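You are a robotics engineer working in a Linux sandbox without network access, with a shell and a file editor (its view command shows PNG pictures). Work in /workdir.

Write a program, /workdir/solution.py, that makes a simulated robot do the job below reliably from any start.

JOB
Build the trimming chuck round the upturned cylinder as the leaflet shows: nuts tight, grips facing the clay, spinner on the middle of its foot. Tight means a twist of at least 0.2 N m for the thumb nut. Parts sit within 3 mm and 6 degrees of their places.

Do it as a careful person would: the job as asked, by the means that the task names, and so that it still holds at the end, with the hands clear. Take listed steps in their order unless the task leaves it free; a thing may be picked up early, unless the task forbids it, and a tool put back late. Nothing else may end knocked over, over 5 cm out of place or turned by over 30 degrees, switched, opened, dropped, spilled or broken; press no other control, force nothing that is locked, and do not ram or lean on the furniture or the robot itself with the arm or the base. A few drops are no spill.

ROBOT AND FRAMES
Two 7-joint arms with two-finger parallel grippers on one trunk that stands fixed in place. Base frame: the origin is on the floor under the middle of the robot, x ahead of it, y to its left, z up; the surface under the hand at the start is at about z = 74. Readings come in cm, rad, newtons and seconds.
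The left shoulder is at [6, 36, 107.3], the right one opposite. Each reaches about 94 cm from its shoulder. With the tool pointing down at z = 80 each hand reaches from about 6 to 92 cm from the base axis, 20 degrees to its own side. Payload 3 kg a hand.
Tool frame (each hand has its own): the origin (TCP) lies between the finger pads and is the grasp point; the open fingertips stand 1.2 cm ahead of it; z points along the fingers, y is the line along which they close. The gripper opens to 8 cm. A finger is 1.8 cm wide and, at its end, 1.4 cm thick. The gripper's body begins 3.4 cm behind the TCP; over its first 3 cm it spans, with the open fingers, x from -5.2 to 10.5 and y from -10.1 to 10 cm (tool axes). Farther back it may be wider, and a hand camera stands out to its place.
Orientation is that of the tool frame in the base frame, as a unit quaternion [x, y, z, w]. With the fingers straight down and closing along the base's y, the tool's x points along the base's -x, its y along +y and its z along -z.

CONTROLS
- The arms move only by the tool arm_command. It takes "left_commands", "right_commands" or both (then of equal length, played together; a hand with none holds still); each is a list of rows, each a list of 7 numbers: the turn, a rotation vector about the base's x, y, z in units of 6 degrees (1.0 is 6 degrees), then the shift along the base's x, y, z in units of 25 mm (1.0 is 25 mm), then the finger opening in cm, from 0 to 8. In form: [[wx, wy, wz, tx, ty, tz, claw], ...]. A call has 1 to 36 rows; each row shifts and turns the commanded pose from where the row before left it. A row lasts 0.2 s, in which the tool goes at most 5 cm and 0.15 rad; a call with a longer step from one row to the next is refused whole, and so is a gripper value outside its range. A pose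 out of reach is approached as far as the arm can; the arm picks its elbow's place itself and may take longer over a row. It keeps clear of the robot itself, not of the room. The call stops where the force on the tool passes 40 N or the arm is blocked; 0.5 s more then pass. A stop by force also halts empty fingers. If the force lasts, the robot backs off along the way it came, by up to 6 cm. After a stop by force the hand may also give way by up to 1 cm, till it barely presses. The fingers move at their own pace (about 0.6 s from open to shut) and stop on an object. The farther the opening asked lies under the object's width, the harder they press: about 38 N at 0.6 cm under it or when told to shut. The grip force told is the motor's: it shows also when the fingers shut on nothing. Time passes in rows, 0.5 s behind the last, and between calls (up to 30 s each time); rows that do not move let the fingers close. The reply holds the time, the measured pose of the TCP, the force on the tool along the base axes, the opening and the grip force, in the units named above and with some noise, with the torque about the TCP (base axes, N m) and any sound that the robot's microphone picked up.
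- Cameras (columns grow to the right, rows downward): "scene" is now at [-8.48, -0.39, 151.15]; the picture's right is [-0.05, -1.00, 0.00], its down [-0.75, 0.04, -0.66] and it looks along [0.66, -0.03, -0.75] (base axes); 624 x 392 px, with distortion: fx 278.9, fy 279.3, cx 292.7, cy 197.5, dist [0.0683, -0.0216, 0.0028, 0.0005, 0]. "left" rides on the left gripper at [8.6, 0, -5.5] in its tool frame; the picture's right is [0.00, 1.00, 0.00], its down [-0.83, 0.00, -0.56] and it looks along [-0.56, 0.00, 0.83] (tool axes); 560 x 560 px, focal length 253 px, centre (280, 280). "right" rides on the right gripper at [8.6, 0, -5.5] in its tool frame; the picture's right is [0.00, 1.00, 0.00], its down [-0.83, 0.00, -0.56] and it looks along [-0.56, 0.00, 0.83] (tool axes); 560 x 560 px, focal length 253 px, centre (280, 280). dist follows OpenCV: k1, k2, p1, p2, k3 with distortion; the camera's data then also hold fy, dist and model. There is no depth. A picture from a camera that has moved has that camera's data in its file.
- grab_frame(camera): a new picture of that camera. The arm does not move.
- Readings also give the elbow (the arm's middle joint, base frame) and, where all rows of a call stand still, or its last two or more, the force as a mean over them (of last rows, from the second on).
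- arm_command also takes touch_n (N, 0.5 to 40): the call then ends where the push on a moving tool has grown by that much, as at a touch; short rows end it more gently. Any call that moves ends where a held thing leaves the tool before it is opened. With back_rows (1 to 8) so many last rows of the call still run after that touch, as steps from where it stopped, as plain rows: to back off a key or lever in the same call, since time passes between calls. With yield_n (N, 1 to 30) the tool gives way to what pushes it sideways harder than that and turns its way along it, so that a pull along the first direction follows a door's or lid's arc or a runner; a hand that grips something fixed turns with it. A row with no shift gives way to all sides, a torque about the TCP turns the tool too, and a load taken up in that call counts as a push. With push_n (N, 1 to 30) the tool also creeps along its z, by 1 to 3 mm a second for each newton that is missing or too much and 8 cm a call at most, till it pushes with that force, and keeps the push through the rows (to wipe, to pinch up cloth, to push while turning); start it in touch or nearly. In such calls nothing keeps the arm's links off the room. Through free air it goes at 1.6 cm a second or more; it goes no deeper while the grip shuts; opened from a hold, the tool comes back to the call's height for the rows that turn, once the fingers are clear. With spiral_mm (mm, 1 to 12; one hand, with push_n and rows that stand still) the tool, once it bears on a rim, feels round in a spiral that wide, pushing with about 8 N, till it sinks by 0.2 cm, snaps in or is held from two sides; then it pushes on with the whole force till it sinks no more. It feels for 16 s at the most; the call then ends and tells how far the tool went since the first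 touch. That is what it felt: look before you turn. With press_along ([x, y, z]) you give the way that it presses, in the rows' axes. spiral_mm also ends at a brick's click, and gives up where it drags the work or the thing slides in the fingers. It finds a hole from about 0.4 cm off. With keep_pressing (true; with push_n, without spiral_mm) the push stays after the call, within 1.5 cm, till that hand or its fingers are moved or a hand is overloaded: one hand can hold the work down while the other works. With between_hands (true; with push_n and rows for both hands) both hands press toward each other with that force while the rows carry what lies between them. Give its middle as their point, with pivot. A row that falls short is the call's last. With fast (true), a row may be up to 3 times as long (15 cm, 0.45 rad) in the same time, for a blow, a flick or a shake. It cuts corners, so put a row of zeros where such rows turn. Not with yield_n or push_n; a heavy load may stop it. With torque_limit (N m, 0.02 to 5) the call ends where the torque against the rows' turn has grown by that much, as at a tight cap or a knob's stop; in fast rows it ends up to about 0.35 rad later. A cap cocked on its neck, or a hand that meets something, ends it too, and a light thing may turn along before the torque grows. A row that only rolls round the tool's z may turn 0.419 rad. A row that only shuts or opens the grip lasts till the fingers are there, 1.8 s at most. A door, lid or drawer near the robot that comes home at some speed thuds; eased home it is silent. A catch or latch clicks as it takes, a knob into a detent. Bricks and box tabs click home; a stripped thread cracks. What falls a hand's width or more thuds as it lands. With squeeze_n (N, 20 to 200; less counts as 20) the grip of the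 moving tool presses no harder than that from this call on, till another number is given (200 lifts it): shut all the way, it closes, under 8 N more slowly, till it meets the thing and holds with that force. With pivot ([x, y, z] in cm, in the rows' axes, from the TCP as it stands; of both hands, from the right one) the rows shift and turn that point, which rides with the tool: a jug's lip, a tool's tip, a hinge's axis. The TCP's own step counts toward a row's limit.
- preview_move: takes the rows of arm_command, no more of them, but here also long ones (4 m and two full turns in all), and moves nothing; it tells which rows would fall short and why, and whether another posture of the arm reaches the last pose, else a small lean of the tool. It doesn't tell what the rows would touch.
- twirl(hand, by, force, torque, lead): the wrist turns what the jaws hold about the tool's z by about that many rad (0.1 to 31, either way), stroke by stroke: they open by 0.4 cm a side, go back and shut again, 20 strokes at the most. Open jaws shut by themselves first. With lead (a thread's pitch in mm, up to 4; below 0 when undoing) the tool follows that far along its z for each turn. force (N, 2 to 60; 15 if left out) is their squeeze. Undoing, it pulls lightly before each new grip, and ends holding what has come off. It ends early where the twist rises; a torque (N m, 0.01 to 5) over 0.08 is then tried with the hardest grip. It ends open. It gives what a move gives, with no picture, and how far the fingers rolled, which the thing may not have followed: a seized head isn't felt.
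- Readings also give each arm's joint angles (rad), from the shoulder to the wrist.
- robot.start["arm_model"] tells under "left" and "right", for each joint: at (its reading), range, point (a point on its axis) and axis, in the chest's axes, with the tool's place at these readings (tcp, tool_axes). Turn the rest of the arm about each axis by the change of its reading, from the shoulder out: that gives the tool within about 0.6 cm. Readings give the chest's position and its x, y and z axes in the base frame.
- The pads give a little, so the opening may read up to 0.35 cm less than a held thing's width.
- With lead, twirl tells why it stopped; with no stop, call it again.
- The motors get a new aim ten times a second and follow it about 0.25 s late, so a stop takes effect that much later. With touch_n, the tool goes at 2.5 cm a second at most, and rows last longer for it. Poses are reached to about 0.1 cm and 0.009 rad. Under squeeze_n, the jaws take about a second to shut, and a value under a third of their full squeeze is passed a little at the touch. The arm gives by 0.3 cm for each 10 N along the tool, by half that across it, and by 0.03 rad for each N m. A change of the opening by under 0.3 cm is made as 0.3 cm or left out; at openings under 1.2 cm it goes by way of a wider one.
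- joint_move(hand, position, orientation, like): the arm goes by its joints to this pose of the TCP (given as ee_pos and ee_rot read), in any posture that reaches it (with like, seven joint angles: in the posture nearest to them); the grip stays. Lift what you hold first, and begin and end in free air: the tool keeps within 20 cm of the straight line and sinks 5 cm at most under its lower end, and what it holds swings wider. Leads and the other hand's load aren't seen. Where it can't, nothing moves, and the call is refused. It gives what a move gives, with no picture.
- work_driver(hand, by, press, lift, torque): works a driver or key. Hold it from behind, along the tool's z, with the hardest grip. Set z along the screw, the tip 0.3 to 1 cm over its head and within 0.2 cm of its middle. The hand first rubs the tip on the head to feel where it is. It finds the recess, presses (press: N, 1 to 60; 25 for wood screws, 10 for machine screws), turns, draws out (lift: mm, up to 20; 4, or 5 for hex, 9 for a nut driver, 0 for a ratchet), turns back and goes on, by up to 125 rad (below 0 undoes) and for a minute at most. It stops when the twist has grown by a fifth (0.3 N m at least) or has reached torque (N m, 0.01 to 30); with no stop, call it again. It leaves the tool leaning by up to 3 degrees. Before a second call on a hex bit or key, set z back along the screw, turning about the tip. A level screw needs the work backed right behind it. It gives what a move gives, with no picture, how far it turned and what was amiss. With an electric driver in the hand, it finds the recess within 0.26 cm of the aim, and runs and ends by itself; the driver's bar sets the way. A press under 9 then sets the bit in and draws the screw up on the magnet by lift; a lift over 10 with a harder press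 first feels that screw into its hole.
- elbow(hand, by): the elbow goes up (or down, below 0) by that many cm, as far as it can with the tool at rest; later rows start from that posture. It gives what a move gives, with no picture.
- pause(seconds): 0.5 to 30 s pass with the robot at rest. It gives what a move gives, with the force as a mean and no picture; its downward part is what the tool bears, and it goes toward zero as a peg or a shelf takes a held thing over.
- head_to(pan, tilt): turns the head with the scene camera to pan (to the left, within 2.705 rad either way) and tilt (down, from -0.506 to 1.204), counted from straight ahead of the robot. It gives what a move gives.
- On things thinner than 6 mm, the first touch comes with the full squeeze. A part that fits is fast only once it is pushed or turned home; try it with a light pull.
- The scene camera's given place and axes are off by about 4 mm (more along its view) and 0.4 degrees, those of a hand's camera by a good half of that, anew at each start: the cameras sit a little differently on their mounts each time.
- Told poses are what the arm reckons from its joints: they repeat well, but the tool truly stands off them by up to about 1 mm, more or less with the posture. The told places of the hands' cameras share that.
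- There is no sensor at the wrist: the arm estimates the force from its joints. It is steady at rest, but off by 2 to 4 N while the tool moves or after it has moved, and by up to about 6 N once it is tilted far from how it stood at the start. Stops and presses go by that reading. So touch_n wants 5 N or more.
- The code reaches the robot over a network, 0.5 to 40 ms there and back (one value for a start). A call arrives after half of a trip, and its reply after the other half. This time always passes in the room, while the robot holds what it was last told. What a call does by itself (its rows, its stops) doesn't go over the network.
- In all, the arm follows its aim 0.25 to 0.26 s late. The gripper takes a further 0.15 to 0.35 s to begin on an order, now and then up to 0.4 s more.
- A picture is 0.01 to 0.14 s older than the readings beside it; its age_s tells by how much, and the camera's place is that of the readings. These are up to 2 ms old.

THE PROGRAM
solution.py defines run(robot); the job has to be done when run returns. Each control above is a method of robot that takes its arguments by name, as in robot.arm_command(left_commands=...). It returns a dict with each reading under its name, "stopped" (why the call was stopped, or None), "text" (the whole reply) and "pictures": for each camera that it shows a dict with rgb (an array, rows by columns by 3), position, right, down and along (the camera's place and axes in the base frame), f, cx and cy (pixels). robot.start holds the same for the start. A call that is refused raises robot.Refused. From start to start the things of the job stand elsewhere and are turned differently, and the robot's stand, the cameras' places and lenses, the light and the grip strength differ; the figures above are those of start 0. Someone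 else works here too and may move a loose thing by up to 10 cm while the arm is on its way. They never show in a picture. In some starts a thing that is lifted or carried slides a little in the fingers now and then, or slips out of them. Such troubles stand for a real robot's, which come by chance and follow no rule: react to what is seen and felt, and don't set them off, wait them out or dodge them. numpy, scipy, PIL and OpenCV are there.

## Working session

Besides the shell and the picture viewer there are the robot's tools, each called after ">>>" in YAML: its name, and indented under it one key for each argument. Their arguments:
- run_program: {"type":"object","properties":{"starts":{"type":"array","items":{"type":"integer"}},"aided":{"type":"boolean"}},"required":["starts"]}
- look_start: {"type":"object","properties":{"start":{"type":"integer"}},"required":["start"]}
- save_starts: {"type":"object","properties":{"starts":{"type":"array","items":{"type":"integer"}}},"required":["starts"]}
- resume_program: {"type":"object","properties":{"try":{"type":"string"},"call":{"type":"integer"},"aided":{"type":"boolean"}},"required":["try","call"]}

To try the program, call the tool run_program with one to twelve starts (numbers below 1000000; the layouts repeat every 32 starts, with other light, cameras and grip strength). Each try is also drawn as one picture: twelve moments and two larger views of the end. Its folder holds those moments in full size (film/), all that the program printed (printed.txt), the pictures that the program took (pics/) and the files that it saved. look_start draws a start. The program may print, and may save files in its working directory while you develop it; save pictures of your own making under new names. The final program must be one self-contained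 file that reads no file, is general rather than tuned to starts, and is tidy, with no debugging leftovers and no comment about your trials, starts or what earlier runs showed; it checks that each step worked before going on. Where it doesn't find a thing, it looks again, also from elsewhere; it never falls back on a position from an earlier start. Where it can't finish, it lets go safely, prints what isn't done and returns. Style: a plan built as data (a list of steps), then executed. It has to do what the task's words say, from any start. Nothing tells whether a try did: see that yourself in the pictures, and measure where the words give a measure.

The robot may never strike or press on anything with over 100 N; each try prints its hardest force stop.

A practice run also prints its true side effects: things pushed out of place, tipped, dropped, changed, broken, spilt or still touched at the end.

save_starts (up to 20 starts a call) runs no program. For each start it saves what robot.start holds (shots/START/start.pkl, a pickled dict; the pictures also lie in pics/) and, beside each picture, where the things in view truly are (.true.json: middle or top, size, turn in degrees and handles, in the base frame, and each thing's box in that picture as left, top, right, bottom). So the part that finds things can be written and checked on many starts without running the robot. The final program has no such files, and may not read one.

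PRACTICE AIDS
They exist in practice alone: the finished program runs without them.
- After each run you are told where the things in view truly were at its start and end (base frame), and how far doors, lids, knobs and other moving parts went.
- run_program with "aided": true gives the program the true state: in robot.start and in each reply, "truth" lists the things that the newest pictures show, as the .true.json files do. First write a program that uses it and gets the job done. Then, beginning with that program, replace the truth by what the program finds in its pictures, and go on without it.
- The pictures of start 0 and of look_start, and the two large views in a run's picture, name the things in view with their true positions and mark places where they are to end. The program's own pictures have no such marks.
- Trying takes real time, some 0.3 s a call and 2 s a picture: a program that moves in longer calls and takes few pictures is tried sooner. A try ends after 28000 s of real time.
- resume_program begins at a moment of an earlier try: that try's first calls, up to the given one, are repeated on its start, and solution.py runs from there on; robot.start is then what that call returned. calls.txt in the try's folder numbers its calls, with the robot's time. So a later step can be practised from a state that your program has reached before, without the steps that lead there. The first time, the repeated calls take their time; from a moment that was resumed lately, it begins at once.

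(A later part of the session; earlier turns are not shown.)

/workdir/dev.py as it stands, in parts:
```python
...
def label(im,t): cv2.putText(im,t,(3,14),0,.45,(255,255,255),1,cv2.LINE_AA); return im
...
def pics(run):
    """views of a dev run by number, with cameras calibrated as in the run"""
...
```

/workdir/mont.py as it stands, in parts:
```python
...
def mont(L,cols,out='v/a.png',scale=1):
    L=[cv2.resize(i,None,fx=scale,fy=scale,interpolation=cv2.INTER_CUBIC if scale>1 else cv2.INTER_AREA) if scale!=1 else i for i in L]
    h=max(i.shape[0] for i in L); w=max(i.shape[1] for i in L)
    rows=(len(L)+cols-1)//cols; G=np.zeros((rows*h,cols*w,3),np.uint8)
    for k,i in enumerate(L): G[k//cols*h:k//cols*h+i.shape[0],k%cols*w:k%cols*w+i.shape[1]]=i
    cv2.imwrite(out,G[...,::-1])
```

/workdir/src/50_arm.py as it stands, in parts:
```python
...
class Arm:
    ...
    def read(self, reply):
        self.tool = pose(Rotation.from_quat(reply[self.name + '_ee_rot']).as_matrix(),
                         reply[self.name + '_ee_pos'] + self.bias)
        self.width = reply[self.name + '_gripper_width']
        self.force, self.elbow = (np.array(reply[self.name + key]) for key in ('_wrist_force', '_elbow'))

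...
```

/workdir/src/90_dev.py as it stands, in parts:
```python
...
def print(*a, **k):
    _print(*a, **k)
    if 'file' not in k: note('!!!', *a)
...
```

```bash
cd /workdir && cat src/20_things.py src/40_world.py src/50_arm.py
```

```text
# ------------------------------------------------------------- the things and the gripper

TABLE, TABLE_REACH = 74.0, 63
BOARD_HEIGHT = 0.9
PLATE_HEIGHT, PLATE_RADIUS = 2.19, 11.5
STUD_RADIUS, STUD_HEIGHT = 9.4, 3.0
WAYS = (0, 120, -120)
STUDS = circle(STUD_RADIUS, 0, 3)
TABLE_TOP = box((-100, 300), (-300, 300), (0, TABLE))

# The plate's origin is the middle of its top, and its x runs through a stud and through a
# corner of the forty-sided rings that are engraved on it.
DISC = prism(PLATE_RADIUS, -PLATE_HEIGHT, 0, 48)
WAY = [prism(0.3, 0, STUD_HEIGHT, 20, STUD_RADIUS)] + [box((4.5, 10.7), (y - 0.25, y + 0.25), (0, 0.38))
                                                      for y in (1.63, -1.63)]
PLATE = Shape([DISC] + [Solid(s.corners @ turn(Z, a).T) for a in WAYS for s in WAY], step=0.5)
RINGS = Shape([DISC], None, [(circle(r, 0, 40), LINE, 1) for r in np.arange(4.49, 11, 1.5)], 0.35, marks_only=True)
BOARD = Shape([box((-13.5, 13.5), (-10.5, 10.5), (-BOARD_HEIGHT, 0))], 'wood', step=1.0)
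RACK = box((8.5, 11.5), (-8.6, 8.6), (0, 1.8))
PEGS = [box((-9.9, -9.1), (y - 0.4, y + 0.4), (0, 0.9)) for y in (-6.5, 0, 6.5)]
ROD_SLOTS = [pose(p=(10, y, 3)) for y in (-6.5, 0, 6.5)]
LEAFLET = Shape([Solid(lattice((-9.7, 9.7), (-21, 21), [0]), lattice([0], (-21, 21), [26.6]), berth=(0.7, 2))],
                step=1.5)

SLIDER = Shape([box((-3.35, 3.35), (-1.275, 1.275), (-0.9, 0.9))], 'blue',
               [(outline, HOLE, side) for side in (1, -1)
                for outline in (circle(0.45, 0.9 * side, 12, 2.0), square(1.44, 0.9 * side, -1.98))])
NUT = Shape([prism(1.287, -0.38, 0.74, 10), prism(0.85, -0.74, -0.38, 24)], 'yellow',
            [(circle(0.34, 0.74, 12), HOLE, 1), (circle(0.34, -0.74, 12), HOLE, -1)], step=0.2)
CUSHION = Shape([prism(2.865, -0.45, 0.45)], 'black')
ROD = Shape([box((-0.6, 0.6), (-0.6, 0.6), (-3, 3))], 'steel', step=0.15)
CHAMFER = 0.11  # round a rod's ends; the one that faces the camera is as bright as the top
CYLINDER = Shape([Solid(circle(2.56, -4.25), circle(2.69, -4.13), circle(2.69, 3.87), circle(2.5, 4.25))], 'clay',
                 [(circle(2.25, -4.25, 30), HOLE, -1)], step=0.4)
GRIP = Shape([box((-0.46, 1.9), (-1.18, 1.18), (-0.98, 0.98)),
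              Solid(lattice((-0.46, -1.34), (-0.9, 0.9), (-0.97, 0.97)), lattice([-1.9], (-0.9, 0.9), (-0.47, 0.47)))],
             'red', [(square(1.5, -0.98, 0.72), HOLE, -1)], step=0.2)
SPINNER = Shape([prism(1.87, -0.67, 0.52), prism(0.91, 0.52, 0.7, 24)], 'yellow', bare=prism(0.6, 0.6, 0.8))

DOWN = np.diag([-1.0, 1.0, -1.0])
CAMERA_MOUNT = pose(turn(Y, -34.23) @ turn(Z, 90), (8.57, 0, -5.46))
FINGER = [box((-0.9, 0.9), (0, 1.4), (-0.9, 1.2)),
          Solid(lattice((-0.9, 0.9), (0.7, 1.6), [-0.6]), lattice((-1.1, 1.1), (1.2, 2.8), [-3.4]))]
PALM = Solid(lattice((-1.9, 1.9), (-10.1, 10.1), [-3.4]), lattice((-3.2, 3.2), (-10.3, 10.3), [-10]))
BODY = [prism(4.5, -22, -10, 12), PALM, box((-5.2, -3), (-1.7, 1.7), (-8.2, -4.6)),
        Solid(apply(CAMERA_MOUNT, lattice((-1.2, 1.2), (-1.2, 1.2), (-2.6, -0.2)))),
        Solid(lattice([3], (-0.6, 0.6), (-9, -10.2)), lattice([9], (-0.6, 0.6), (-6.4, -7.6)))]


def finger_solids(width):
    return [s.at(pose(R) @ pose(p=width / 2 * Y)) for s in FINGER for R in (np.eye(3), turn(Z, 180))]


# A way to take a part: the line along which the fingers close, the part's width there, the
# points to close on, how far below them the fingertips may go, and whether the hold is good
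# enough to mount the part with it.
Jaw = namedtuple('Jaw', 'axis width centres depths exact')


class Kind:
    """A kind of part.

    turns are its symmetries and rests the ways it can lie.  A match that is over clear, less the
    doubt about its rest, counts as seeing it.  It is squeezed with squeeze newtons, slides travel cm
    into its place under push newtons, and is let go gap cm above its seat, or at most short cm
    higher.  Set down within settle degrees of a rest, it comes to lie in that rest.
    """

    def __init__(self, name, count, shape, jaws, sides=1, flips=False, rests=(), doubts=None, clear=0.35,
                 squeeze=40, travel=0.0, push=6, gap=0.0, short=0.25, settle=20):
        self.name, self.count, self.shape, self.jaws, self.clear = name, count, shape, jaws, clear
        self.squeeze, self.travel, self.push = squeeze, travel, push
        self.gap, self.short, self.settle = gap, short, settle
        self.turns = np.array([pose(turn(Z, 360 * k / sides) @ turn(X, over))
                               for over in (0, 180)[:1 + flips] for k in range(sides)])
        self.rests = [np.eye(3)] + [turn(axis, degrees) for axis, degrees in rests]
        self.doubts = doubts or [0] + [0.1] * len(rests)
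        self.ups = np.array([self.turns[:, :3, :3] @ rest[2] for rest in self.rests])
        self.orientations = [[] for _ in self.rests]
        for (rest, kept), yaw in itertools.product(zip(self.rests, self.orientations), range(0, 360, 12)):
            T = pose(turn(Z, yaw) @ rest)
            if all(apart(self.twin(T, pose(R)), pose(R))[1] > 7 for R in kept):
                kept.append(T[:3, :3])

    def height(self, R):
        """How high the middle is when the part lies on a level surface, turned by R."""
        return -(self.shape.corners @ R[2]).min()

    def twin(self, T, like):
        """Of the poses that look the same as T, the one that is nearest to another."""
        twins = T @ self.turns
        return twins[apart(twins, like)[1].argmin()]

    def lying(self, T):
        """The number of the rest that a pose is nearest to, and the way that is up in that rest."""
        ups = self.ups @ T[:3, :3].T
        rest, twin = np.unravel_index(ups[..., 2].argmax(), ups.shape[:2])
        return rest, ups[rest, twin]


SIDE, OTHER_SIDE, OVER, BACK = (X, 90), (X, -90), (X, 180), (Y, 90)
KINDS = {kind.name: kind for kind in [
    Kind('slider', 3, SLIDER, flips=True, rests=[SIDE], travel=3.0,
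         jaws=[Jaw(Y, 2.6, [(0, 0, 0), (-1.2, 0, 0), (1.2, 0, 0), (-2.4, 0, 0), (2.4, 0, 0)], (0.3, 0), True),
               Jaw(X, 6.8, [(0, 0, 0)], (0.5, 0.1), False),
               Jaw(Z, 1.8, [(0, 0, 0), (-2, 0, 0), (2, 0, 0)], (0.2,), False)]),
    Kind('nut', 3, NUT, clear=0.4, sides=10, rests=[SIDE, OVER], travel=0.65, settle=25,
         jaws=[Jaw(Y, 2.5, [(0, 0, 0.18)], (0.6, 0.35, 0.1), True),
               Jaw(Z, 1.5, [(0, 0, 0)], (0.6, 0.1), False)]),
    Kind('cushion', 1, CUSHION, clear=0.3, sides=24, flips=True, rests=[SIDE], squeeze=20, travel=0.35, gap=0.3,
         jaws=[Jaw(Y, 5.76, [(0, 0, 0), (0.5, 0, 0), (-0.5, 0, 0)], (0.22, 0.05), True)]),
    Kind('rod', 3, ROD, clear=0.25, sides=4, flips=True, rests=[SIDE], doubts=(0.2, 0),
         travel=1.8, short=0.9, settle=4,
         jaws=[Jaw(Y, 1.2, [(0, 0, 2.0)], (1.2, 0.3), True)]),
    Kind('cylinder', 1, CYLINDER, clear=0.2, sides=24, rests=[SIDE, OVER], doubts=(0, 0.03, 0.03),
         squeeze=20, short=0.5, settle=4,
         jaws=[Jaw(Y, 5.4, [(0, 0, 2.6), (0, 0, 1.0)], (1.2,), True),
               Jaw(Y, 5.4, [(0, 0, -2.6)], (1.2,), False)]),
    Kind('grip', 3, GRIP, rests=[SIDE, OTHER_SIDE, BACK, OVER], doubts=(0, 0.03, 0.03, 0.03, 0.03),
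         travel=1.4, push=24,
         jaws=[Jaw(Y, 2.4, [(0.7, 0, 0), (1.1, 0, 0)], (0.55, 0.3, 0.05), True),
               Jaw(X, 3.8, [(0, 0, 0)], (0.6, 0.2), False),
               Jaw(Z, 2.0, [(0.7, 0, 0)], (0.6, 0.1), False)]),
    Kind('spinner', 1, SPINNER, sides=24, rests=[SIDE, OVER], short=0.5, settle=12,
         jaws=[Jaw(Y, 3.74, [(0, 0, -0.07)], (0.33, 0.1), True)]),
]}

# ---------------------------------------------------------------------- what is on the table

class Trouble(Exception):
    """Something did not go as planned."""


class Moved(Trouble):
    """The plate has to be found again."""


class Hopeless(Exception):
    """The job cannot be finished."""


class Part:
    """A part: loose at pose T, or mounted, with its seat given in the plate's frame.

    In a hand, T is its pose in the tool frame, and seen is the pose that best fits its picture:
    the two differ because the grip squashes it.
    """

    def __init__(self, kind, T):
        self.kind, self.T, self.seat, self.seen = kind, T, None, T

    def solids(self):
        return self.kind.shape.at(self.T)

    @property
    def middle(self):
        return self.T[:3, 3]

    @property
    def upright(self):
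        return self.kind.lying(self.T)[0] == 0


def peaks(values, points, spacing, least):
    """The points of highest value, some way apart, best first."""
    values = values.copy()
    while values.max() > least:
        best = points[values.argmax()]
        yield best
        values[norm(points - best) < spacing] = least


def table_points(step, height):
    """A grid over the table, and the shape of a picture of it."""
    xs, ys = np.arange(31, 102, step), np.arange(-84, 84, step)
    return lattice(xs, ys, [height]), (len(xs), len(ys))


def views_of(point, views, screens=(), count=3):
    """The nearest views that show a point."""
    around = point + circle(1.0, 0.5, 6)
    showing = [view for view in views if view.sees(around, screens).mean() > 0.6]
    return sorted(showing, key=lambda view: norm(view.eye - point))[:count]


def best_fit(shape, starts, views, screens, sigma, slack, keep):
    """Sweep each (orientation, centres) start, refine the best few and return (match, pose)."""
    swept = []
    for R, centres in starts:
        scores = sweep(shape, R, centres, views, screens, slack / 2)
        swept.append((scores.max(), pose(R, centres[scores.argmax()])))
    swept.sort(key=first, reverse=True)
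    fitted = [fit(shape, T, views, screens, sigma, slack=slack) for _, T in swept[:keep]]
    return max(((match(shape, T, views, screens) or -1, T) for T in fitted), key=first)


def first(pair):
    return pair[0]


class World:
    """The plate, the parts and whatever the hands must keep clear of."""

    def __init__(self):
        self.plate, self.plate_solids, self.parts = None, [], []
        self.boards, self.furniture, self.walls, self.cloth = [], [], [], []
        self.leaflet, self.slots = None, []

    def set_plate(self, T):
        self.plate, self.plate_solids = T, PLATE.at(T)
        for part in self.parts:
            if part.seat is not None:
                part.T = T @ part.seat

    def screens(self, *without):
        """What may stand in a camera's way."""
        return self.plate_solids + self.clutter(*without)

    def clutter(self, *without):
        return self.furniture + [solid for part in self.parts if part not in without for solid in part.solids()]

    @contextlib.contextmanager
    def lacking(self, parts):
        """The table as it would be without some parts."""
        everything, self.parts = self.parts, [part for part in self.parts if part not in parts]
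        yield
        self.parts = everything

    def loose(self, kind=None):
        return [part for part in self.parts if part.seat is None and kind in (None, part.kind)]

    def obstacles(self, *without):
        return self.screens(*without) + self.boards + self.walls + self.cloth + [TABLE_TOP]

    def room(self, point):
        return min((wall.distance(point) for wall in self.walls), default=100)

    def ground(self, points):
        """The height of the surface under each point."""
        heights = np.full(len(points), TABLE)
        for solid in self.boards + self.plate_solids[:1]:
            over = solid.distance(points * [1, 1, 0] + solid.centre[2] * Z) < 0
            heights[over] = solid.corners[:, 2].max()
        return heights

    def find_boards(self, views):
        """Find the two boards and the rack on the left one.  Returns the point between them."""
        points, shape = table_points(1.0, TABLE + BOARD_HEIGHT)
        wood = cv2.blur(colour_map('wood', points, views).reshape(shape), (21, 27)).ravel()
        boards = []
        for middle in itertools.islice(peaks(wood, points, 30, 0.35), 2):
            starts = [(turn(Z, yaw), middle + lattice(span(4, 0.5), span(4, 0.5), [0])) for yaw in range(-44, 45, 4)]
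            boards.append(best_fit(BOARD, starts, views_of(middle, views, count=4), (), LEVEL, 1.0, 3)[1])
        if len(boards) < 2:
            raise Trouble('the boards were not found')
        left = max(boards, key=lambda T: T[1, 3])
        self.boards = [solid for T in boards for solid in BOARD.at(T)]
        self.furniture = [solid.at(left) for solid in [RACK] + PEGS] + [self.leaflet] * bool(self.leaflet)
        self.slots = [left @ slot for slot in ROD_SLOTS]
        return (boards[0][:3, 3] + boards[1][:3, 3]) / 2

    def find_fixtures(self, views):
        """Find the boards, the plate between them, the leaflet, the walls and the cloth."""
        self.leaflet = None
        self.find_plate(self.find_boards(views), views)
        middle = self.plate[:3, 3] * [1, 1, 0] + [25, 0, TABLE]
        starts = [(turn(Z, yaw), middle + lattice(span(10, 0.5), span(10, 0.5), [0])) for yaw in range(-12, 13, 3)]
        leaflet = best_fit(LEAFLET, starts, views_of(middle - 10 * X, views, count=6), (), LEVEL, 1.0, 3)[1]
        self.leaflet = LEAFLET.at(leaflet)[0]
        self.furniture.append(self.leaflet)
        self.walls = [box((leaflet[0, 3] + 9, 300), (-300, 300), (0, 300), berth=(1, 3))]

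        points, shape = table_points(1.0, TABLE)
        purple = (colour_map('purple', points, views).reshape(shape) > 0.5).sum(0) > 8
        if purple.any():
            self.walls.append(box((-100, 300), (-300, points[:shape[1], 1][purple].max()), (0, 300), berth=(1, 4)))
        self.cloth = []
        self.find_cloth(views)

    def find_plate(self, near, views):
        """Look for the plate around a point: by its rim, then by its studs and rails."""
        middle = near * [1, 1, 0] + (TABLE + PLATE_HEIGHT) * Z
        views = views_of(middle, views, self.furniture, 4)
        for reach, step, yaws in ((12, 0.5, [0]), (1, 0.25, range(-60, 60, 3))):
            starts = [(turn(Z, yaw), middle + lattice(span(reach, step), span(reach, step), [0])) for yaw in yaws]
            good, T = best_fit(PLATE, starts, views, self.furniture, LEVEL, 2 * step, 4)
            middle = T[:3, 3]
        if good < 0.1:
            raise Trouble('the plate was not found')
        if self.plate is not None:
            T = min((T @ pose(turn(Z, way)) for way in WAYS), key=lambda twin: apart(twin, self.plate)[1])
        self.set_plate(T)

    def refit_plate(self, views, screens):
        """Measure the plate anew in close views, by its rings."""
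        level = pose(turn(Z, bearing(self.plate[:, 0])), [*self.plate[:2, 3], TABLE + PLATE_HEIGHT])
        found = []
        for start in (level, fit(PLATE, level, views, screens, LEVEL, slack=0.8)):
            before = screens + PLATE.at(start)[1:]
            T = fit(RINGS, start, views, before, (0.3, 0.3, 0.1, 0.2, 0.2, 2), slack=0.2)
            found.append(((match(RINGS, T, views, before) or -1) + (match(PLATE, T, views, screens) or 0), T))
        good, T = max(found, key=first)
        note('plate', round(good, 2), *np.round(apart(T, self.plate), 2))
        if good < 0.2:
            raise Moved('the plate is not where it was')
        self.set_plate(T)

    def find_cloth(self, views):
        """Wrap each large yellow heap, sector by sector, in solids that rise from its rim."""
        points, shape = table_points(1.0, TABLE + 1)
        yellow = colour_map('yellow', points, views, self.furniture).reshape(shape) > 0.5
        heaps, _ = ndimage.label(ndimage.binary_opening(ndimage.binary_fill_holes(yellow), np.ones((3, 3))))
        points[:, 2] += np.minimum(1.5 * ndimage.distance_transform_edt(heaps), 4).ravel()
        for heap in np.flatnonzero(np.bincount(heaps.ravel())[1:] > 80) + 1:
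            tops = points[heaps.ravel() == heap]
            for way in range(0, 360, 45):
                sector = tops[np.abs(wrap(bearing((tops - tops.mean(0)).T) - way)) < 30]
                feet = (sector[:, None] * [1, 1, 0] + square(0.6, TABLE - 3)).reshape(-1, 3)
                self.cloth += [Solid(sector, feet, berth=(-0.8, 1))] if len(sector) else []

    def slot_at(self, kind, point):
        return next((slot for slot in self.slots if kind.shape is ROD and norm(slot[:3, 3] - point) < 1), None)

    def locate(self, kind, near, views, screens, reach=1.5):
        """The likeliest pose of a part of some kind near a point, as (match, pose)."""
        views = views_of(near, views, screens)
        if not views:
            return -1, pose(p=near)
        if self.slot_at(kind, near) is not None:
            slot = self.slot_at(kind, near)
            start = slot[:3, :3], slot[:3, 3] + lattice(span(0.6, 0.1), span(0.6, 0.1), [0])
            good, T = best_fit(ROD, [start], views, screens, (0.3, 0.3, 0.003, 0.01, 0.01, 3), 0.2, 1)
            return good + 0.15, T
        screens = [solid for solid in screens if any(
            solid.hides(view.eye, near[None], kind.shape.radius + reach)[0] for view in views)]
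        grid = near * [1, 1, 0] + lattice(span(reach, 0.25), span(reach, 0.25), [0])
        around = circle(kind.shape.radius, 0, 24)
        heights = self.ground(near + around)
        stances = [(np.eye(3), grid + self.ground(grid)[:, None] * Z)]
        if np.ptp(heights) > 0:
            edge = unit(np.cross((heights - heights.mean()) @ around, Z))
            stances += [(turn(edge, tilt), grid + heights.min() * Z) for tilt in (12, 24)]
        found = []
        for rest, orientations in enumerate(kind.orientations):
            starts = [(tilt @ R, feet + kind.height(tilt @ R) * Z)
                      for tilt, feet in stances[:1 if rest else None] for R in orientations]
            rough = best_fit(kind.shape, starts, views, screens, FREE, 0.5, 3)[1]
            found.append(self.rested(kind, rough, views, screens))
        return max(((good - kind.doubts[kind.lying(T)[0]], T) for good, T in found), key=first)

    def rested(self, kind, T, views, screens):
        """Refine a pose: level on its surface, unless the pictures clearly show it otherwise."""
        T = fit(kind.shape, T, views, screens)
        under = self.ground(apply(T, kind.shape.corners))
        R = align(kind.lying(T)[1], Z) @ T[:3, :3]
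        ray = T[:3, 3] - np.mean([view.eye for view in views], 0)
        middle = T[:3, 3] + ray * (under.max() + kind.height(R) - T[2, 3]) / ray[2]
        level = fit(kind.shape, pose(R, middle), views, screens, LEVEL)
        good, tilted = (match(kind.shape, guess, views, screens) or -1 for guess in (level, T))
        tilted -= (0.05 if np.ptp(under) > 0 else 0.2) + (apply(T, kind.shape.corners)[:, 2].min() < under.min() - 0.5)
        good, T = (good, level) if good > tilted else (tilted, T)
        sunk = max([(solid.distance(apply(T, 0.7 * kind.shape.skin)) < -0.05).mean() for solid in screens] + [0])
        return good - (sunk > 0.45), T

    def follow(self, part, views):
        """Measure a loose part anew in close views.  Returns whether it is still there."""
        kind, screens = part.kind, self.screens(part)
        good, T = self.locate(kind, part.middle, views, screens)
        if self.slot_at(kind, part.middle) is None:
            again, near = self.rested(kind, part.T, views, screens)
            doubt = 0 if kind.shape is ROD else kind.doubts[kind.lying(near)[0]]
            good, T = max((again - doubt, near), (good, T), key=first)
        latest = match(kind.shape, T, views[-1:], screens)
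        good = good if latest is None else min(good, latest + 0.25)
        note('follow', kind.name, round(good, 2), *np.round(apart(kind.twin(T, part.T), part.T), 2), T=T)
        if good > kind.clear:
            part.T = kind.twin(T, part.T)
        return good > kind.clear

    def spots(self, kind, views, screens):
        """Where a part of some kind may be: by its colour, or, if it is a rod, in the rack or by its outline."""
        points, shape = table_points(5 if kind.shape is ROD else 0.5, 0)
        points[:, 2] = self.ground(points) + kind.height(np.eye(3))
        if kind.shape is not ROD:
            tint = colour_map(kind.shape.colour, points, views, screens).reshape(shape)
            size = 2 * int(1.2 * kind.shape.radius) + 1
            values = (cv2.blur(tint, (size, size)) - cv2.blur(tint, (3 * size + 2,) * 2)).ravel()
        else:
            yield from (slot[:3, 3] for slot in self.slots)
            values = np.zeros(len(points))
            for k, middle in enumerate(points):
                near = views_of(middle, views, screens, 2)
                tile = middle * [1, 1, 0] + lattice(span(2.5, 0.25), span(2.5, 0.25), [0])
                tile[:, 2] = self.ground(tile)
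                for R in itertools.chain(*kind.orientations) if near else ():
                    scores = sweep(kind.shape, R, tile + kind.height(R) * Z, near, screens)
                    if scores.max() > values[k]:
                        values[k], points[k] = scores.max(), tile[scores.argmax()] + kind.height(R) * Z
        for solid in self.walls + self.cloth + [self.leaflet]:
            values[solid.distance(points) < 0.8] = 0
        values[np.abs(points[:, 1] - self.plate[1, 3]) > TABLE_REACH] = 0
        yield from peaks(values, points, 2.2, 0.12)

    def search(self, kind, views):
        """Look in the views for the parts of a kind that are missing.  Returns how many still are."""
        missing = kind.count - sum(part.kind is kind for part in self.parts)
        screens, found = self.screens(), []
        spots = (spot for spot in self.spots(kind, views, screens) if not self.taken(spot, 0.4))
        for spot in itertools.islice(spots, 3 * missing + (9 if kind.shape is ROD else 3) if missing else 0):
            if any(good > kind.clear and kind.shape.distance(apply(inverse(T), spot)) < 0.5 for good, T in found):
                continue
            found.append(self.locate(kind, spot, views, screens))
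            if sum(good > kind.clear + 0.15 for good, _ in found) == missing:
                break
        for good, T in sorted(found, key=first, reverse=True):
            if missing and good > kind.clear and not self.taken(T[:3, 3], 0.4):
                self.parts.append(Part(kind, T))
                missing -= 1
        return missing

    def taken(self, point, margin):
        return any(part.kind.shape.distance(apply(inverse(part.T), point)) < margin for part in self.parts)

# ------------------------------------------------------------------------------- the arms

def lean(T):
    return np.degrees(np.arccos(np.clip(-T[..., 2, 2], -1, 1)))


def backed(T, by):
    return shifted(T, -by * T[..., :3, 2])


def raised(T, by):
    return shifted(T, by * Z)


def skin_of(solids, step):
    return np.vstack([solid.surface(step)[:, :3] for solid in solids])


BODY_SKIN = np.vstack([skin_of(BODY[:1], 1.5), skin_of(BODY[1:], 0.6)])
FINGER_SKIN = skin_of(FINGER, 0.4)
PARKED_HAND = box((-6, 10.5), (-10.5, 10.5), (-35, 31), berth=(2, 6))

# spare is the reach that is left, roll counts from the middle of the last joint's range, bend lies
# between the tool and the line from the shoulder, and swivel tips the plane of the two from upright.
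Posture = namedtuple('Posture', 'wrist spare roll bend swivel')


class Arm:
    """One arm with its gripper and camera."""

    def __init__(self, robot, name):
        self.robot, self.name = robot, name
        self.side = 1 if name == 'left' else -1
        self.shoulder = np.array([6, 36 * self.side, 107.3])
        self.parking = pose(DOWN, (37, 42, 105) if name == 'left' else (56, -35, 104))
        self.camera, self.bias = Camera(), np.zeros(3)
        self.opening, self.load, self.load_width = 8, None, 0

    def read(self, reply):
        self.tool = pose(Rotation.from_quat(reply[self.name + '_ee_rot']).as_matrix(),
                         reply[self.name + '_ee_pos'] + self.bias)
        self.width = reply[self.name + '_gripper_width']
        self.force, self.elbow = (np.array(reply[self.name + key]) for key in ('_wrist_force', '_elbow'))

    def look(self):
        view = View(self.robot.grab_frame(camera=self.name)['pictures'][self.name], self.camera, self.width)
        self.bias = self.bias + view.tool[:3, 3] - self.tool[:3, 3]
        self.tool = view.tool
        return view

    def posture(self, T):
        """How the arm stands in some tool poses."""
        along = T[..., :3, 2]
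        flange = T[..., :3, 3] - 20.7 * along
        line = unit(flange - self.shoulder)
        out = unit(line - along * dot(line, along)[..., None])
        aside = unit(np.cross(Z, line))
        wrist = flange - 8.8 * out
        roll = np.degrees(np.arctan2(dot(out, T[..., :3, 1]), dot(out, T[..., :3, 0])))
        return Posture(wrist, 71.9 - norm(wrist - self.shoulder), wrap(roll + 180 + 45 * self.side),
                       angle(line, along), np.degrees(np.arctan2(dot(along, aside), dot(along, np.cross(aside, line)))))

    def leeway(self, T):
        """How far the arm is from each of its limits: 0 at the limit, 1 or more at ease."""
        _, spare, roll, bend, swivel = self.posture(T)
        return np.stack([(spare - 0.2) / 2.3, (155 - np.abs(roll)) / 55, (bend - 22) / 28, 1 - (swivel / 60) ** 2], -1)

    def strain(self, T):
        """A cost for coming near the arm's limits; infinite beyond them."""
        leeway = self.leeway(T)
        return np.where(leeway.min(-1) > 0, ramp(leeway, 1, 0) @ [1, 0.6, 1, 2.25], np.inf)

    def hand(self, tools, opening, load):
        """Balls (x, y, z, radius) that cover the hand, the wrist and a load in some tool poses."""
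        finger = FINGER_SKIN + opening / 2 * Y
        groups = [(finger, 0), (finger * [-1, -1, 1], 0), (BODY_SKIN, 0.15)]
        if load:
            groups.append((apply(load.T, load.kind.shape.skin), 0))
        return np.vstack([np.c_[self.posture(np.array(tools)).wrist, np.full(len(tools), 6)]] + [
            np.c_[apply(T, points), np.full(len(points), radius)] for T in tools for points, radius in groups])

    def glide(self, A, B, step=4.0, degrees=7.0):
        """Poses from A to B, one for each row, that turn the way round which the wrist allows."""
        def split(T):
            tip = align(-Z, T[:3, 2])
            return rotvec(tip), bearing(-(tip.T @ T[:3, 0])), self.posture(T).roll + bearing(T[:3, 3] - self.shoulder)

        (tip_a, yaw_a, wound_a), (tip_b, yaw_b, wound_b) = split(A), split(B)
        swing = wound_b - wound_a + wrap(yaw_b - yaw_a - wound_b + wound_a)
        count = int(max(apart(A, B)[0] / step, np.hypot(swing, norm(tip_b - tip_a)) / degrees)) + 1
        share = np.arange(1, count + 1) / count
        R = spin(tip_a + np.outer(share, tip_b - tip_a)) @ turn(Z, yaw_a + share * swing) @ DOWN
        return list(pose(R, A[:3, 3] + np.outer(share, B[:3, 3] - A[:3, 3])))

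    def play(self, poses, **options):
        """Go through the poses, one a row.  Returns why the arm stopped early, or None."""
        poses = [self.tool] + self.glide(self.tool, poses[0], 4.5, 8.2)[:-1] + list(poses)
        rows = [[*rotvec(B[:3, :3] @ A[:3, :3].T) / 6, *(B[:3, 3] - A[:3, 3]) / 2.5, self.opening]
                for A, B in zip(poses, poses[1:] + poses[-1:])]
        for k in range(0, len(rows), 36):
            reply = self.robot.arm_command(**{self.name + '_commands': np.array(rows[k:k + 36]).tolist()}, **options)
            self.read(reply)
            if reply['stopped']:
                return reply['stopped']
        return None

    def follow(self, poses, **options):
        """Go through the poses in free air."""
        stopped = self.play(poses, **options)
        if stopped or not close(self.tool, poses[-1], 1.5, 6):
            raise Trouble(f'the {self.name} arm did not get there: {stopped or "it fell short"}')

    def go(self, T, step=2.0, **options):
        self.follow(self.glide(self.tool, T, step), **options)

    def settle(self, T):
        """Take out what is left of a miss."""
        for _ in range(3):
            if not close(self.tool, T, 0.025, 0.3):
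                self.go(T, 0.5)

    def feel(self, T, newtons, step=0.2):
        """Go toward a pose till the hand meets something."""
        return self.play(self.glide(self.tool, T, step), touch_n=newtons)

    def straddle(self, T, opening, start):
        """Bring the open fingers round a thing, straight from a pose near it."""
        self.opening = opening
        self.go(start)
        self.settle(start)
        if self.feel(T, 8, 0.5):
            raise Trouble(f'the {self.name} fingers met something')
        self.settle(T)

    def set_fingers(self, opening, **options):
        self.opening = float(np.clip(opening, 0, 8))
        self.play([self.tool], **options)
```

```bash
cd /workdir && cat dev.py | head -60; cat mont.py; ls runs/034_start90/pics | sed -n 1,8p; ls runs/034_start90/pics | wc -l; sed -n 808,835p runs/034_start90/calls.txt | cut -c1-260
```

```text
import glob,pickle,json,time,sys,os
for f in sorted(glob.glob('/workdir/src/[0-8]*.py')): exec(compile(open(f).read(),f,'exec'))
from mont import mont
def note(*a,**k): pass
np.set_printoptions(precision=2,suppress=True,linewidth=200)
def load(path):
    L=pickle.load(open(path,'rb')); cams={'left':Camera(),'right':Camera()}
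    for l in L: l['view']=View(l['pic'],cams[l['cam']],l['read'][l['cam']+'_gripper_width'])
    return L,cams
def truth(L): return list({(t['name'],tuple(t['centre'])):t for l in L for t in l['truth']}.values())
def draw(view,items,centre=None,r=None,size=400,screens=(),meas=True):
    if centre is None: c=np.array([279.5,279.5]); r=280
    else:
        c,z=view.project(np.array(centre)); r=r*view.f/z
    k=size/(2*r); M=np.array([[k,0,size/2-k*c[0]],[0,k,size/2-k*c[1]]])
    im=cv2.warpAffine(view.rgb,M,(size,size),flags=cv2.INTER_CUBIC).clip(0,255).astype(np.uint8)
    for shape,T in items:
        e=trace(shape,T,view,screens)
        if len(e.points)==0: continue
        for p,o,s in zip(e.pixels,e.outline,e.sort):
            q=(M[:,:2]@p+M[:,2])*16; cv2.circle(im,(int(q[0]),int(q[1])),14,(0,255,0) if o else (255,0,255) if s>1 else (0,255,255),-1,cv2.LINE_AA,4)
    return im
def label(im,t): cv2.putText(im,t,(3,14),0,.45,(255,255,255),1,cv2.LINE_AA); return im
SH=dict(slider=SLIDER,nut=NUT,rod=ROD,grip=GRIP,spinner=SPINNER,cushion=CUSHION,cyl=CYLINDER)
def kind_of(n): return ([k for k in SH if k in n]+[None])[0]
def calibrated(f):
    L,cams=load(f); t=[t for t in truth(L) if 'plate' in t['name']][0]; P={}
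    for h in cams:
        V=[l['view'] for l in L if l['cam']==h and l['tag'] in('plate','stud')]
        if V: P[h]=calibrate(cams[h],pose(turn(Z,t['yaw']+90),t['centre'][:2]+[TABLE+PLATE_HEIGHT]),V)
    return L,cams,P
def truth_of(s):
    seen={}
    for c in ['scene','left','right']:
        for t in json.load(open(f'shots/{s}/pics/000_{c}.true.json'))['things']: seen[(t['name'],tuple(t['centre']))]=t
    return list(seen.values())
def fake_world(TR):
    w=World(); pl=[t for t in TR if 'plate' in t['name']][0]
    TR=list(TR)
    if sum('rod' in t['name'] for t in TR)<3:
        b=max([t for t in TR if 'board' in t['name']],key=lambda t:t['centre'][1]); r=[t for t in TR if 'rod' in t['name']][0]; TR.remove(r); B=pose(turn(Z,wrap(r['yaw'],90)),b['centre'][:2]+[74.9])
        TR+=[dict(r,centre=list((B@q)[:3,3])) for q in ROD_SLOTS]
    rods=sorted([np.array(t['centre']) for t in TR if 'rod' in t['name']],key=lambda p:p[1])
    yaw=bearing(rods[2]-rods[0])-90; B=pose(turn(Z,yaw),rods[1])@pose(p=(-10,0,-3))
    lx=min((66,71),key=lambda v:abs(v-B[0,3])); ly=B[1,3]-26.5
    w.boards=BOARD.at(B)+BOARD.at(pose(p=(lx,ly-26.5,74.9))); w.furniture=[s.at(B) for s in [RACK]+PEGS]+LEAFLET.at(pose(p=(lx+25.5,ly,74)))
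    w.leaflet=w.furniture[-1]; w.walls=[box((lx+34.5,300),(-300,300),(0,300),berth=(1,3)),box((-100,300),(-300,ly-70),(0,300),berth=(1,4))]
    w.cloth=[Solid(circle(10,73,12)+[lx-1,ly+56,0],circle(7,79,12)+[lx-1,ly+56,0],berth=(-1.2,1))]
    w.set_plate(pose(turn(Z,pl['yaw']+90),pl['centre'][:2]+[TABLE+PLATE_HEIGHT]))
    for t in TR:
        k=[KINDS[n] for n in KINDS if n in t['name'] and 'board' not in t['name']]
        if not k: continue
        k=k[0]; c=np.array(t['centre']); R=turn(Z,t['yaw']+(18 if k.name=='nut' else 0))
        if t['tilt']>60: R=R@turn(X,90)
        elif t['tilt']:
            a=circle(k.shape.radius,0,48); h=w.ground(c+a); e=unit(np.cross((h-h.mean())@a,Z)); R=turn(e,t['tilt'])@R
        w.parts.append(Part(k,pose(R,c)))
    return w
def pics(run):
    """views of a dev run by number, with cameras calibrated as in the run"""
import cv2,numpy as np
def mont(L,cols,out='v/a.png',scale=1):
    L=[cv2.resize(i,None,fx=scale,fy=scale,interpolation=cv2.INTER_CUBIC if scale>1 else cv2.INTER_AREA) if scale!=1 else i for i in L]
    h=max(i.shape[0] for i in L); w=max(i.shape[1] for i in L)
    rows=(len(L)+cols-1)//cols; G=np.zeros((rows*h,cols*w,3),np.uint8)
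    for k,i in enumerate(L): G[k//cols*h:k//cols*h+i.shape[0],k%cols*w:k%cols*w+i.shape[1]]=i
    cv2.imwrite(out,G[...,::-1])
000_left.json
000_left.png
000_right.json
000_right.png
000_scene.json
000_scene.png
006_right.json
006_right.png
516
808 1496.6 s arm_command
809 1498.7 s arm_command
810 1501.0 s arm_command
811 1501.0 s grab_frame
812 1503.1 s arm_command
813 1504.1 s arm_command
814 1505.0 s arm_command
815 1505.9 s arm_command
816 1507.7 s arm_command
817 1513.0 s arm_command
818 1517.2 s arm_command
819 1518.9 s arm_command
820 1518.9 s grab_frame
821 1520.4 s arm_command
822 1521.5 s arm_command
823 1522.4 s arm_command
824 1523.3 s arm_command
825 1524.6 s arm_command
826 1528.7 s arm_command
827 1545.7 s arm_command
828 1546.9 s arm_command
829 1548.2 s arm_command
830 1548.2 s grab_frame
831 1550.0 s arm_command
832 1551.0 s pause
833 1553.0 s arm_command
834 1556.1 s arm_command
835 1557.0 s arm_command
```

```bash
cd /workdir && python - <<'E'
import cv2,numpy as np,glob
from mont import mont
L=[]
for n in (791,806,811,820,830,857,884,911):
    f=glob.glob(f'runs/034_start90/pics/{n}_*.png')[0]
    im=cv2.imread(f)[...,::-1].copy()
    im=cv2.resize(im[130:480,105:455],None,fx=1.15,fy=1.15)
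    cv2.putText(im,str(n),(3,14),0,.5,(255,255,255),1); L.append(im)
mont(L,4)
E
```

```text
Traceback (most recent call last):
  File "<stdin>", line 5, in <module>
IndexError: list index out of range
```

View /workdir/v/a.png

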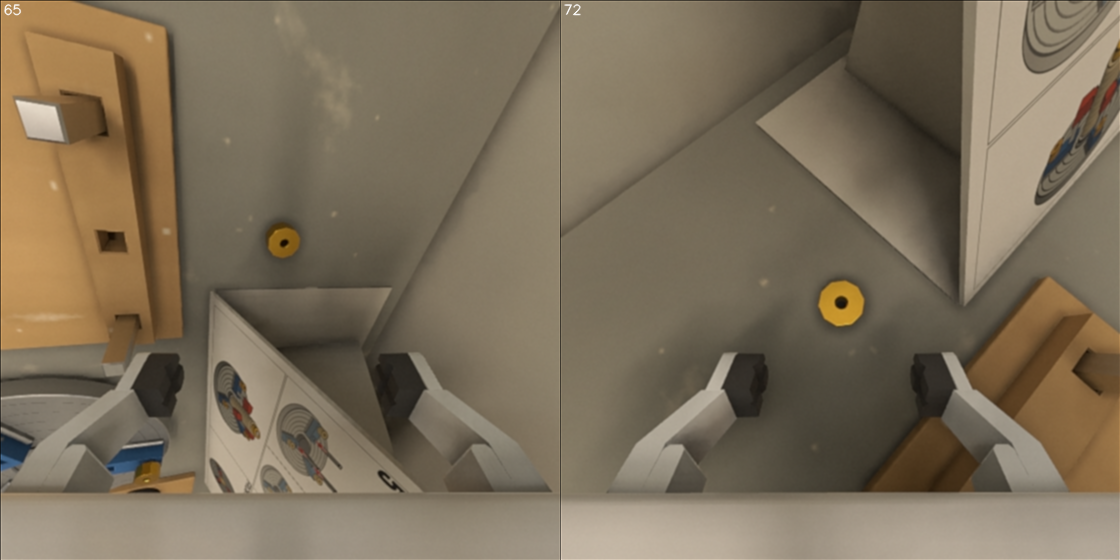

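```bash
cd /workdir && ls runs/034_start90/pics | grep png | sed -n 115,145p | tr '\n' ' '; sed -n 60,80p dev.py
```

```text
1630_right.png 1648_right.png 164_left.png 1650_right.png 1658_right.png 1661_right.png 1669_right.png 1677_right.png 1694_right.png 1696_right.png 1706_right.png 1709_right.png 1717_right.png 1725_right.png 1744_right.png 1746_right.png 1756_right.png 1759_right.png 175_left.png 1767_right.png 1775_right.png 178_left.png 1792_right.png 1794_right.png 1804_right.png 1807_right.png 1815_right.png 1823_right.png 1842_right.png 1844_right.png 1854_right.png     """views of a dev run by number, with cameras calibrated as in the run"""
    L={}; cams={'left':Camera(),'right':Camera()}
    with open(f'runs/{run}/pics.pkl','rb') as f:
        while True:
            try: d=pickle.load(f)
            except EOFError: break
            L[d['n']]=d
    for l in open(f'runs/{run}/log.txt'):
        w=l.replace('[',' ').replace(']',' ').split()
        if len(w)>10 and w[3]=='mount' and w[4] in cams: v=np.array(w[5:11],float); cams[w[4]].mount=pose(spin(v[3:]),v[:3])
    for n in range(1,9): View(L[n]['pic'],cams[L[n]['cam']],8)
    def view(n): 
        v=View(L[n]['pic'],cams[L[n]['cam']],L[n]['width']); v.truth=L[n]['truth']; return v
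    view.count=len(L)
    return view
def surveyed(run):
    """world as after the survey of a dev run"""
    V=pics(run); views=[V(k) for k in range(1,17)]; w=World(); w.find_fixtures(views[:8]); w.find_boards(views)
    w.parts=[Part(KINDS['rod'],s) for s in w.slots]
    for name in ('cylinder','slider','grip','cushion','nut','spinner'): w.search(KINDS[name],views)
    arms=[Arm(None,'right'),Arm(None,'left')]
```

```bash
cd /workdir && python - <<'E'
exec(open('dev.py').read())
V=pics('034_start90')
L=[]
for n in (115,118,119,120,121,125,129,133):
    v=V(n)
    im=cv2.resize(v.rgb.astype(np.uint8)[130:480,105:455],None,fx=1.15,fy=1.15)
    label(im,str(n)); L.append(im)
mont(L,4)
E
```

```text
(no output)
```

View /workdir/v/a.png

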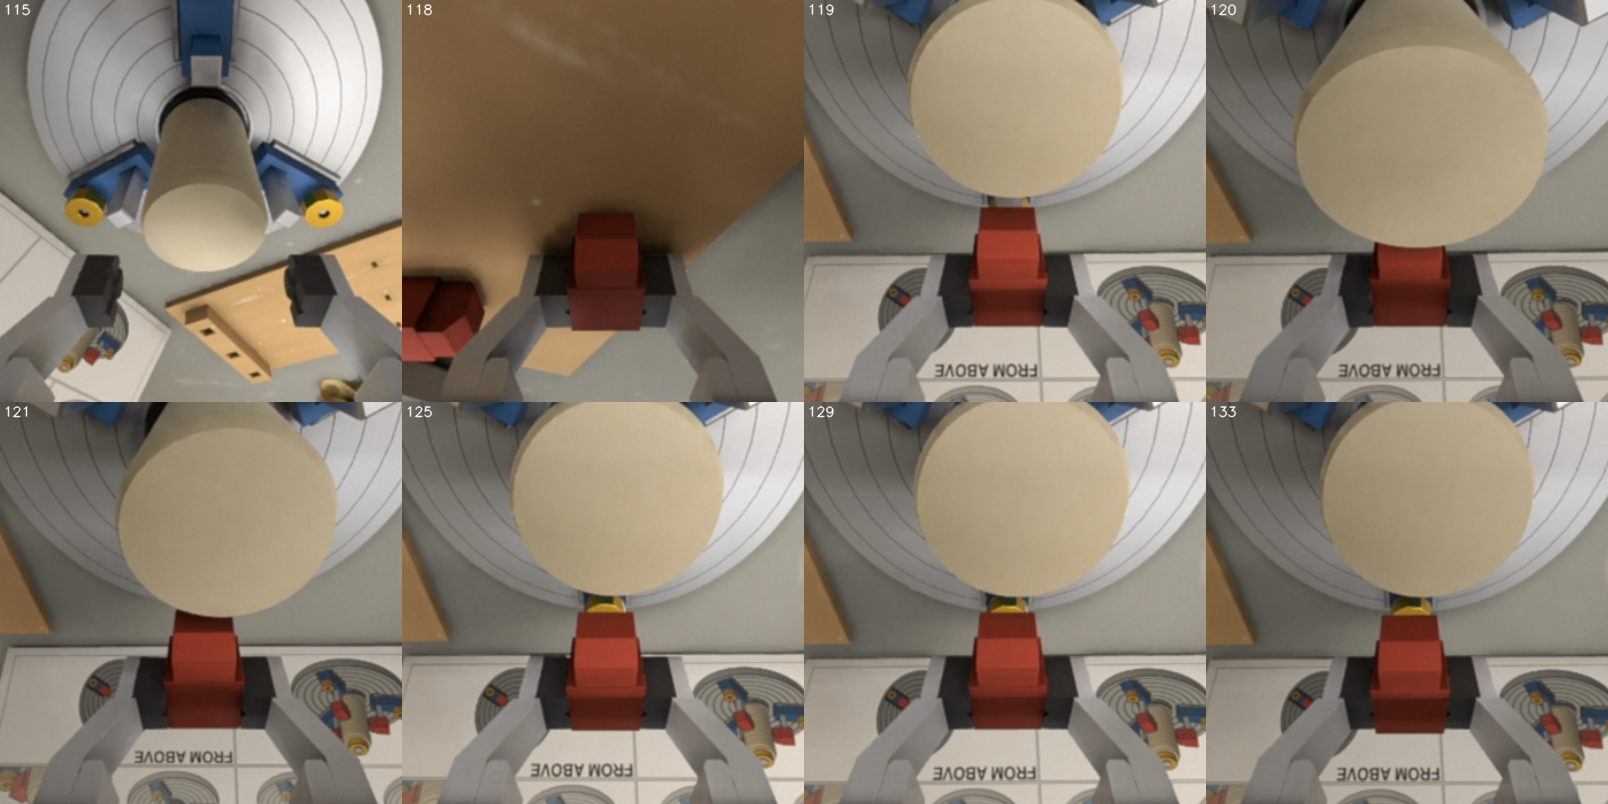

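```bash
cd /workdir && cp solution.py dev_034.py && cat > solution.py <<'E'
import numpy as np
def show(r):
    print({k: r[k] for k in ('t','right_ee_pos','right_ee_rot','right_wrist_force','right_gripper_width') if k in r})
    print(r.get('text','')[:400])
    for t in r.get('truth', []):
        if any(k in t['name'] for k in ('grip','rod','cyl')): print('   ', {k:v for k,v in t.items() if k!='box'})
def run(robot):
    show(robot.start)
    show(robot.grab_frame(camera='right'))
    show(robot.grab_frame(camera='scene'))
E
cat src/90_dev.py
```

```text
# ---- development only
import pickle, time, traceback, sys
np.set_printoptions(precision=2, suppress=True, linewidth=200)
_LOG = open('log.txt', 'w'); _STATE = {'truth': [], 't': 0, 'calls': 0, 'pics': 0, 't0': time.time()}
def note(*words, T=None):
    extra = ''
    if T is not None and _STATE['truth']:
        t = min(_STATE['truth'], key=lambda t: norm(T[:3, 3] - t['centre']))
        extra = f"| true {t['name'].split()[-1]} err {T[:3, 3] - t['centre']} yaw {bearing(T[:, 0]):.0f}/{t['yaw']} tilt {angle(T[:3, 2], Z):.0f}/{t['tilt']}"
    elif T is not None:
        extra = f"| at {T[:3, 3]} yaw {bearing(T[:, 0]):.0f} tilt {angle(T[:3, 2], Z):.0f}"
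    print(f"[{_STATE['t']:.0f}s c{_STATE['calls']} p{_STATE['pics']}]", *[np.round(w, 2) if isinstance(w, float) else w for w in words], extra, file=_LOG, flush=True)
class _Spy:
    def __init__(self, robot): self._r = robot; self.Refused = robot.Refused; self.start = robot.start
    def __getattr__(self, name):
        def call(**kw):
            _STATE['calls'] += 1
            r = getattr(self._r, name)(**kw)
            _STATE['t'] = r.get('t', _STATE['t'])
            if name == 'grab_frame':
                _STATE['pics'] += 1; _STATE['truth'] = r.get('truth') or []
                h = kw['camera']; pickle.dump(dict(n=_STATE['pics'], cam=h, pic=r['pictures'][h], truth=r.get('truth'), width=_STATE.get(h)), _PICS); _PICS.flush()
            for h in ('left', 'right'):
                if h + '_gripper_width' in r: _STATE[h] = r[h + '_gripper_width']
                if h + '_elbow' in r: _STATE['elbow'] = min(_STATE.get('elbow', 0), r[h + '_elbow'][1])
            for k in r:
                if 'sound' in k or 'heard' in k: note('SOUND', k, r[k])
            if r.get('stopped') and 'as much as was asked' not in r['stopped']: note('STOP', r['stopped'])
            return r
        return call
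_PICS = open('pics.pkl', 'wb')
_run, _carry, _print = run, Job.carry_out, print
def _carry_out(self, step):
    note('=====', step.name, step.arguments and round(bearing(step.arguments[-1][:, 0])))
    pickle.dump(dict(world=self.world, mounts=[(a.camera, a.bias) for a in self.arms]), open(f"state{_STATE['calls']}.pkl", 'wb')) if False else None
    _carry(self, step)
Job.carry_out = _carry_out
def print(*a, **k):
    _print(*a, **k)
    if 'file' not in k: note('!!!', *a)
def run(robot):
    try: _run(_Spy(robot))
    except Exception: print(traceback.format_exc()[-1200:])
    print(f"t {_STATE['t']:.0f} calls {_STATE['calls']} pics {_STATE['pics']} real {time.time() - _STATE['t0']:.0f} cpu {time.process_time():.0f} elbow {_STATE['elbow']}")
```

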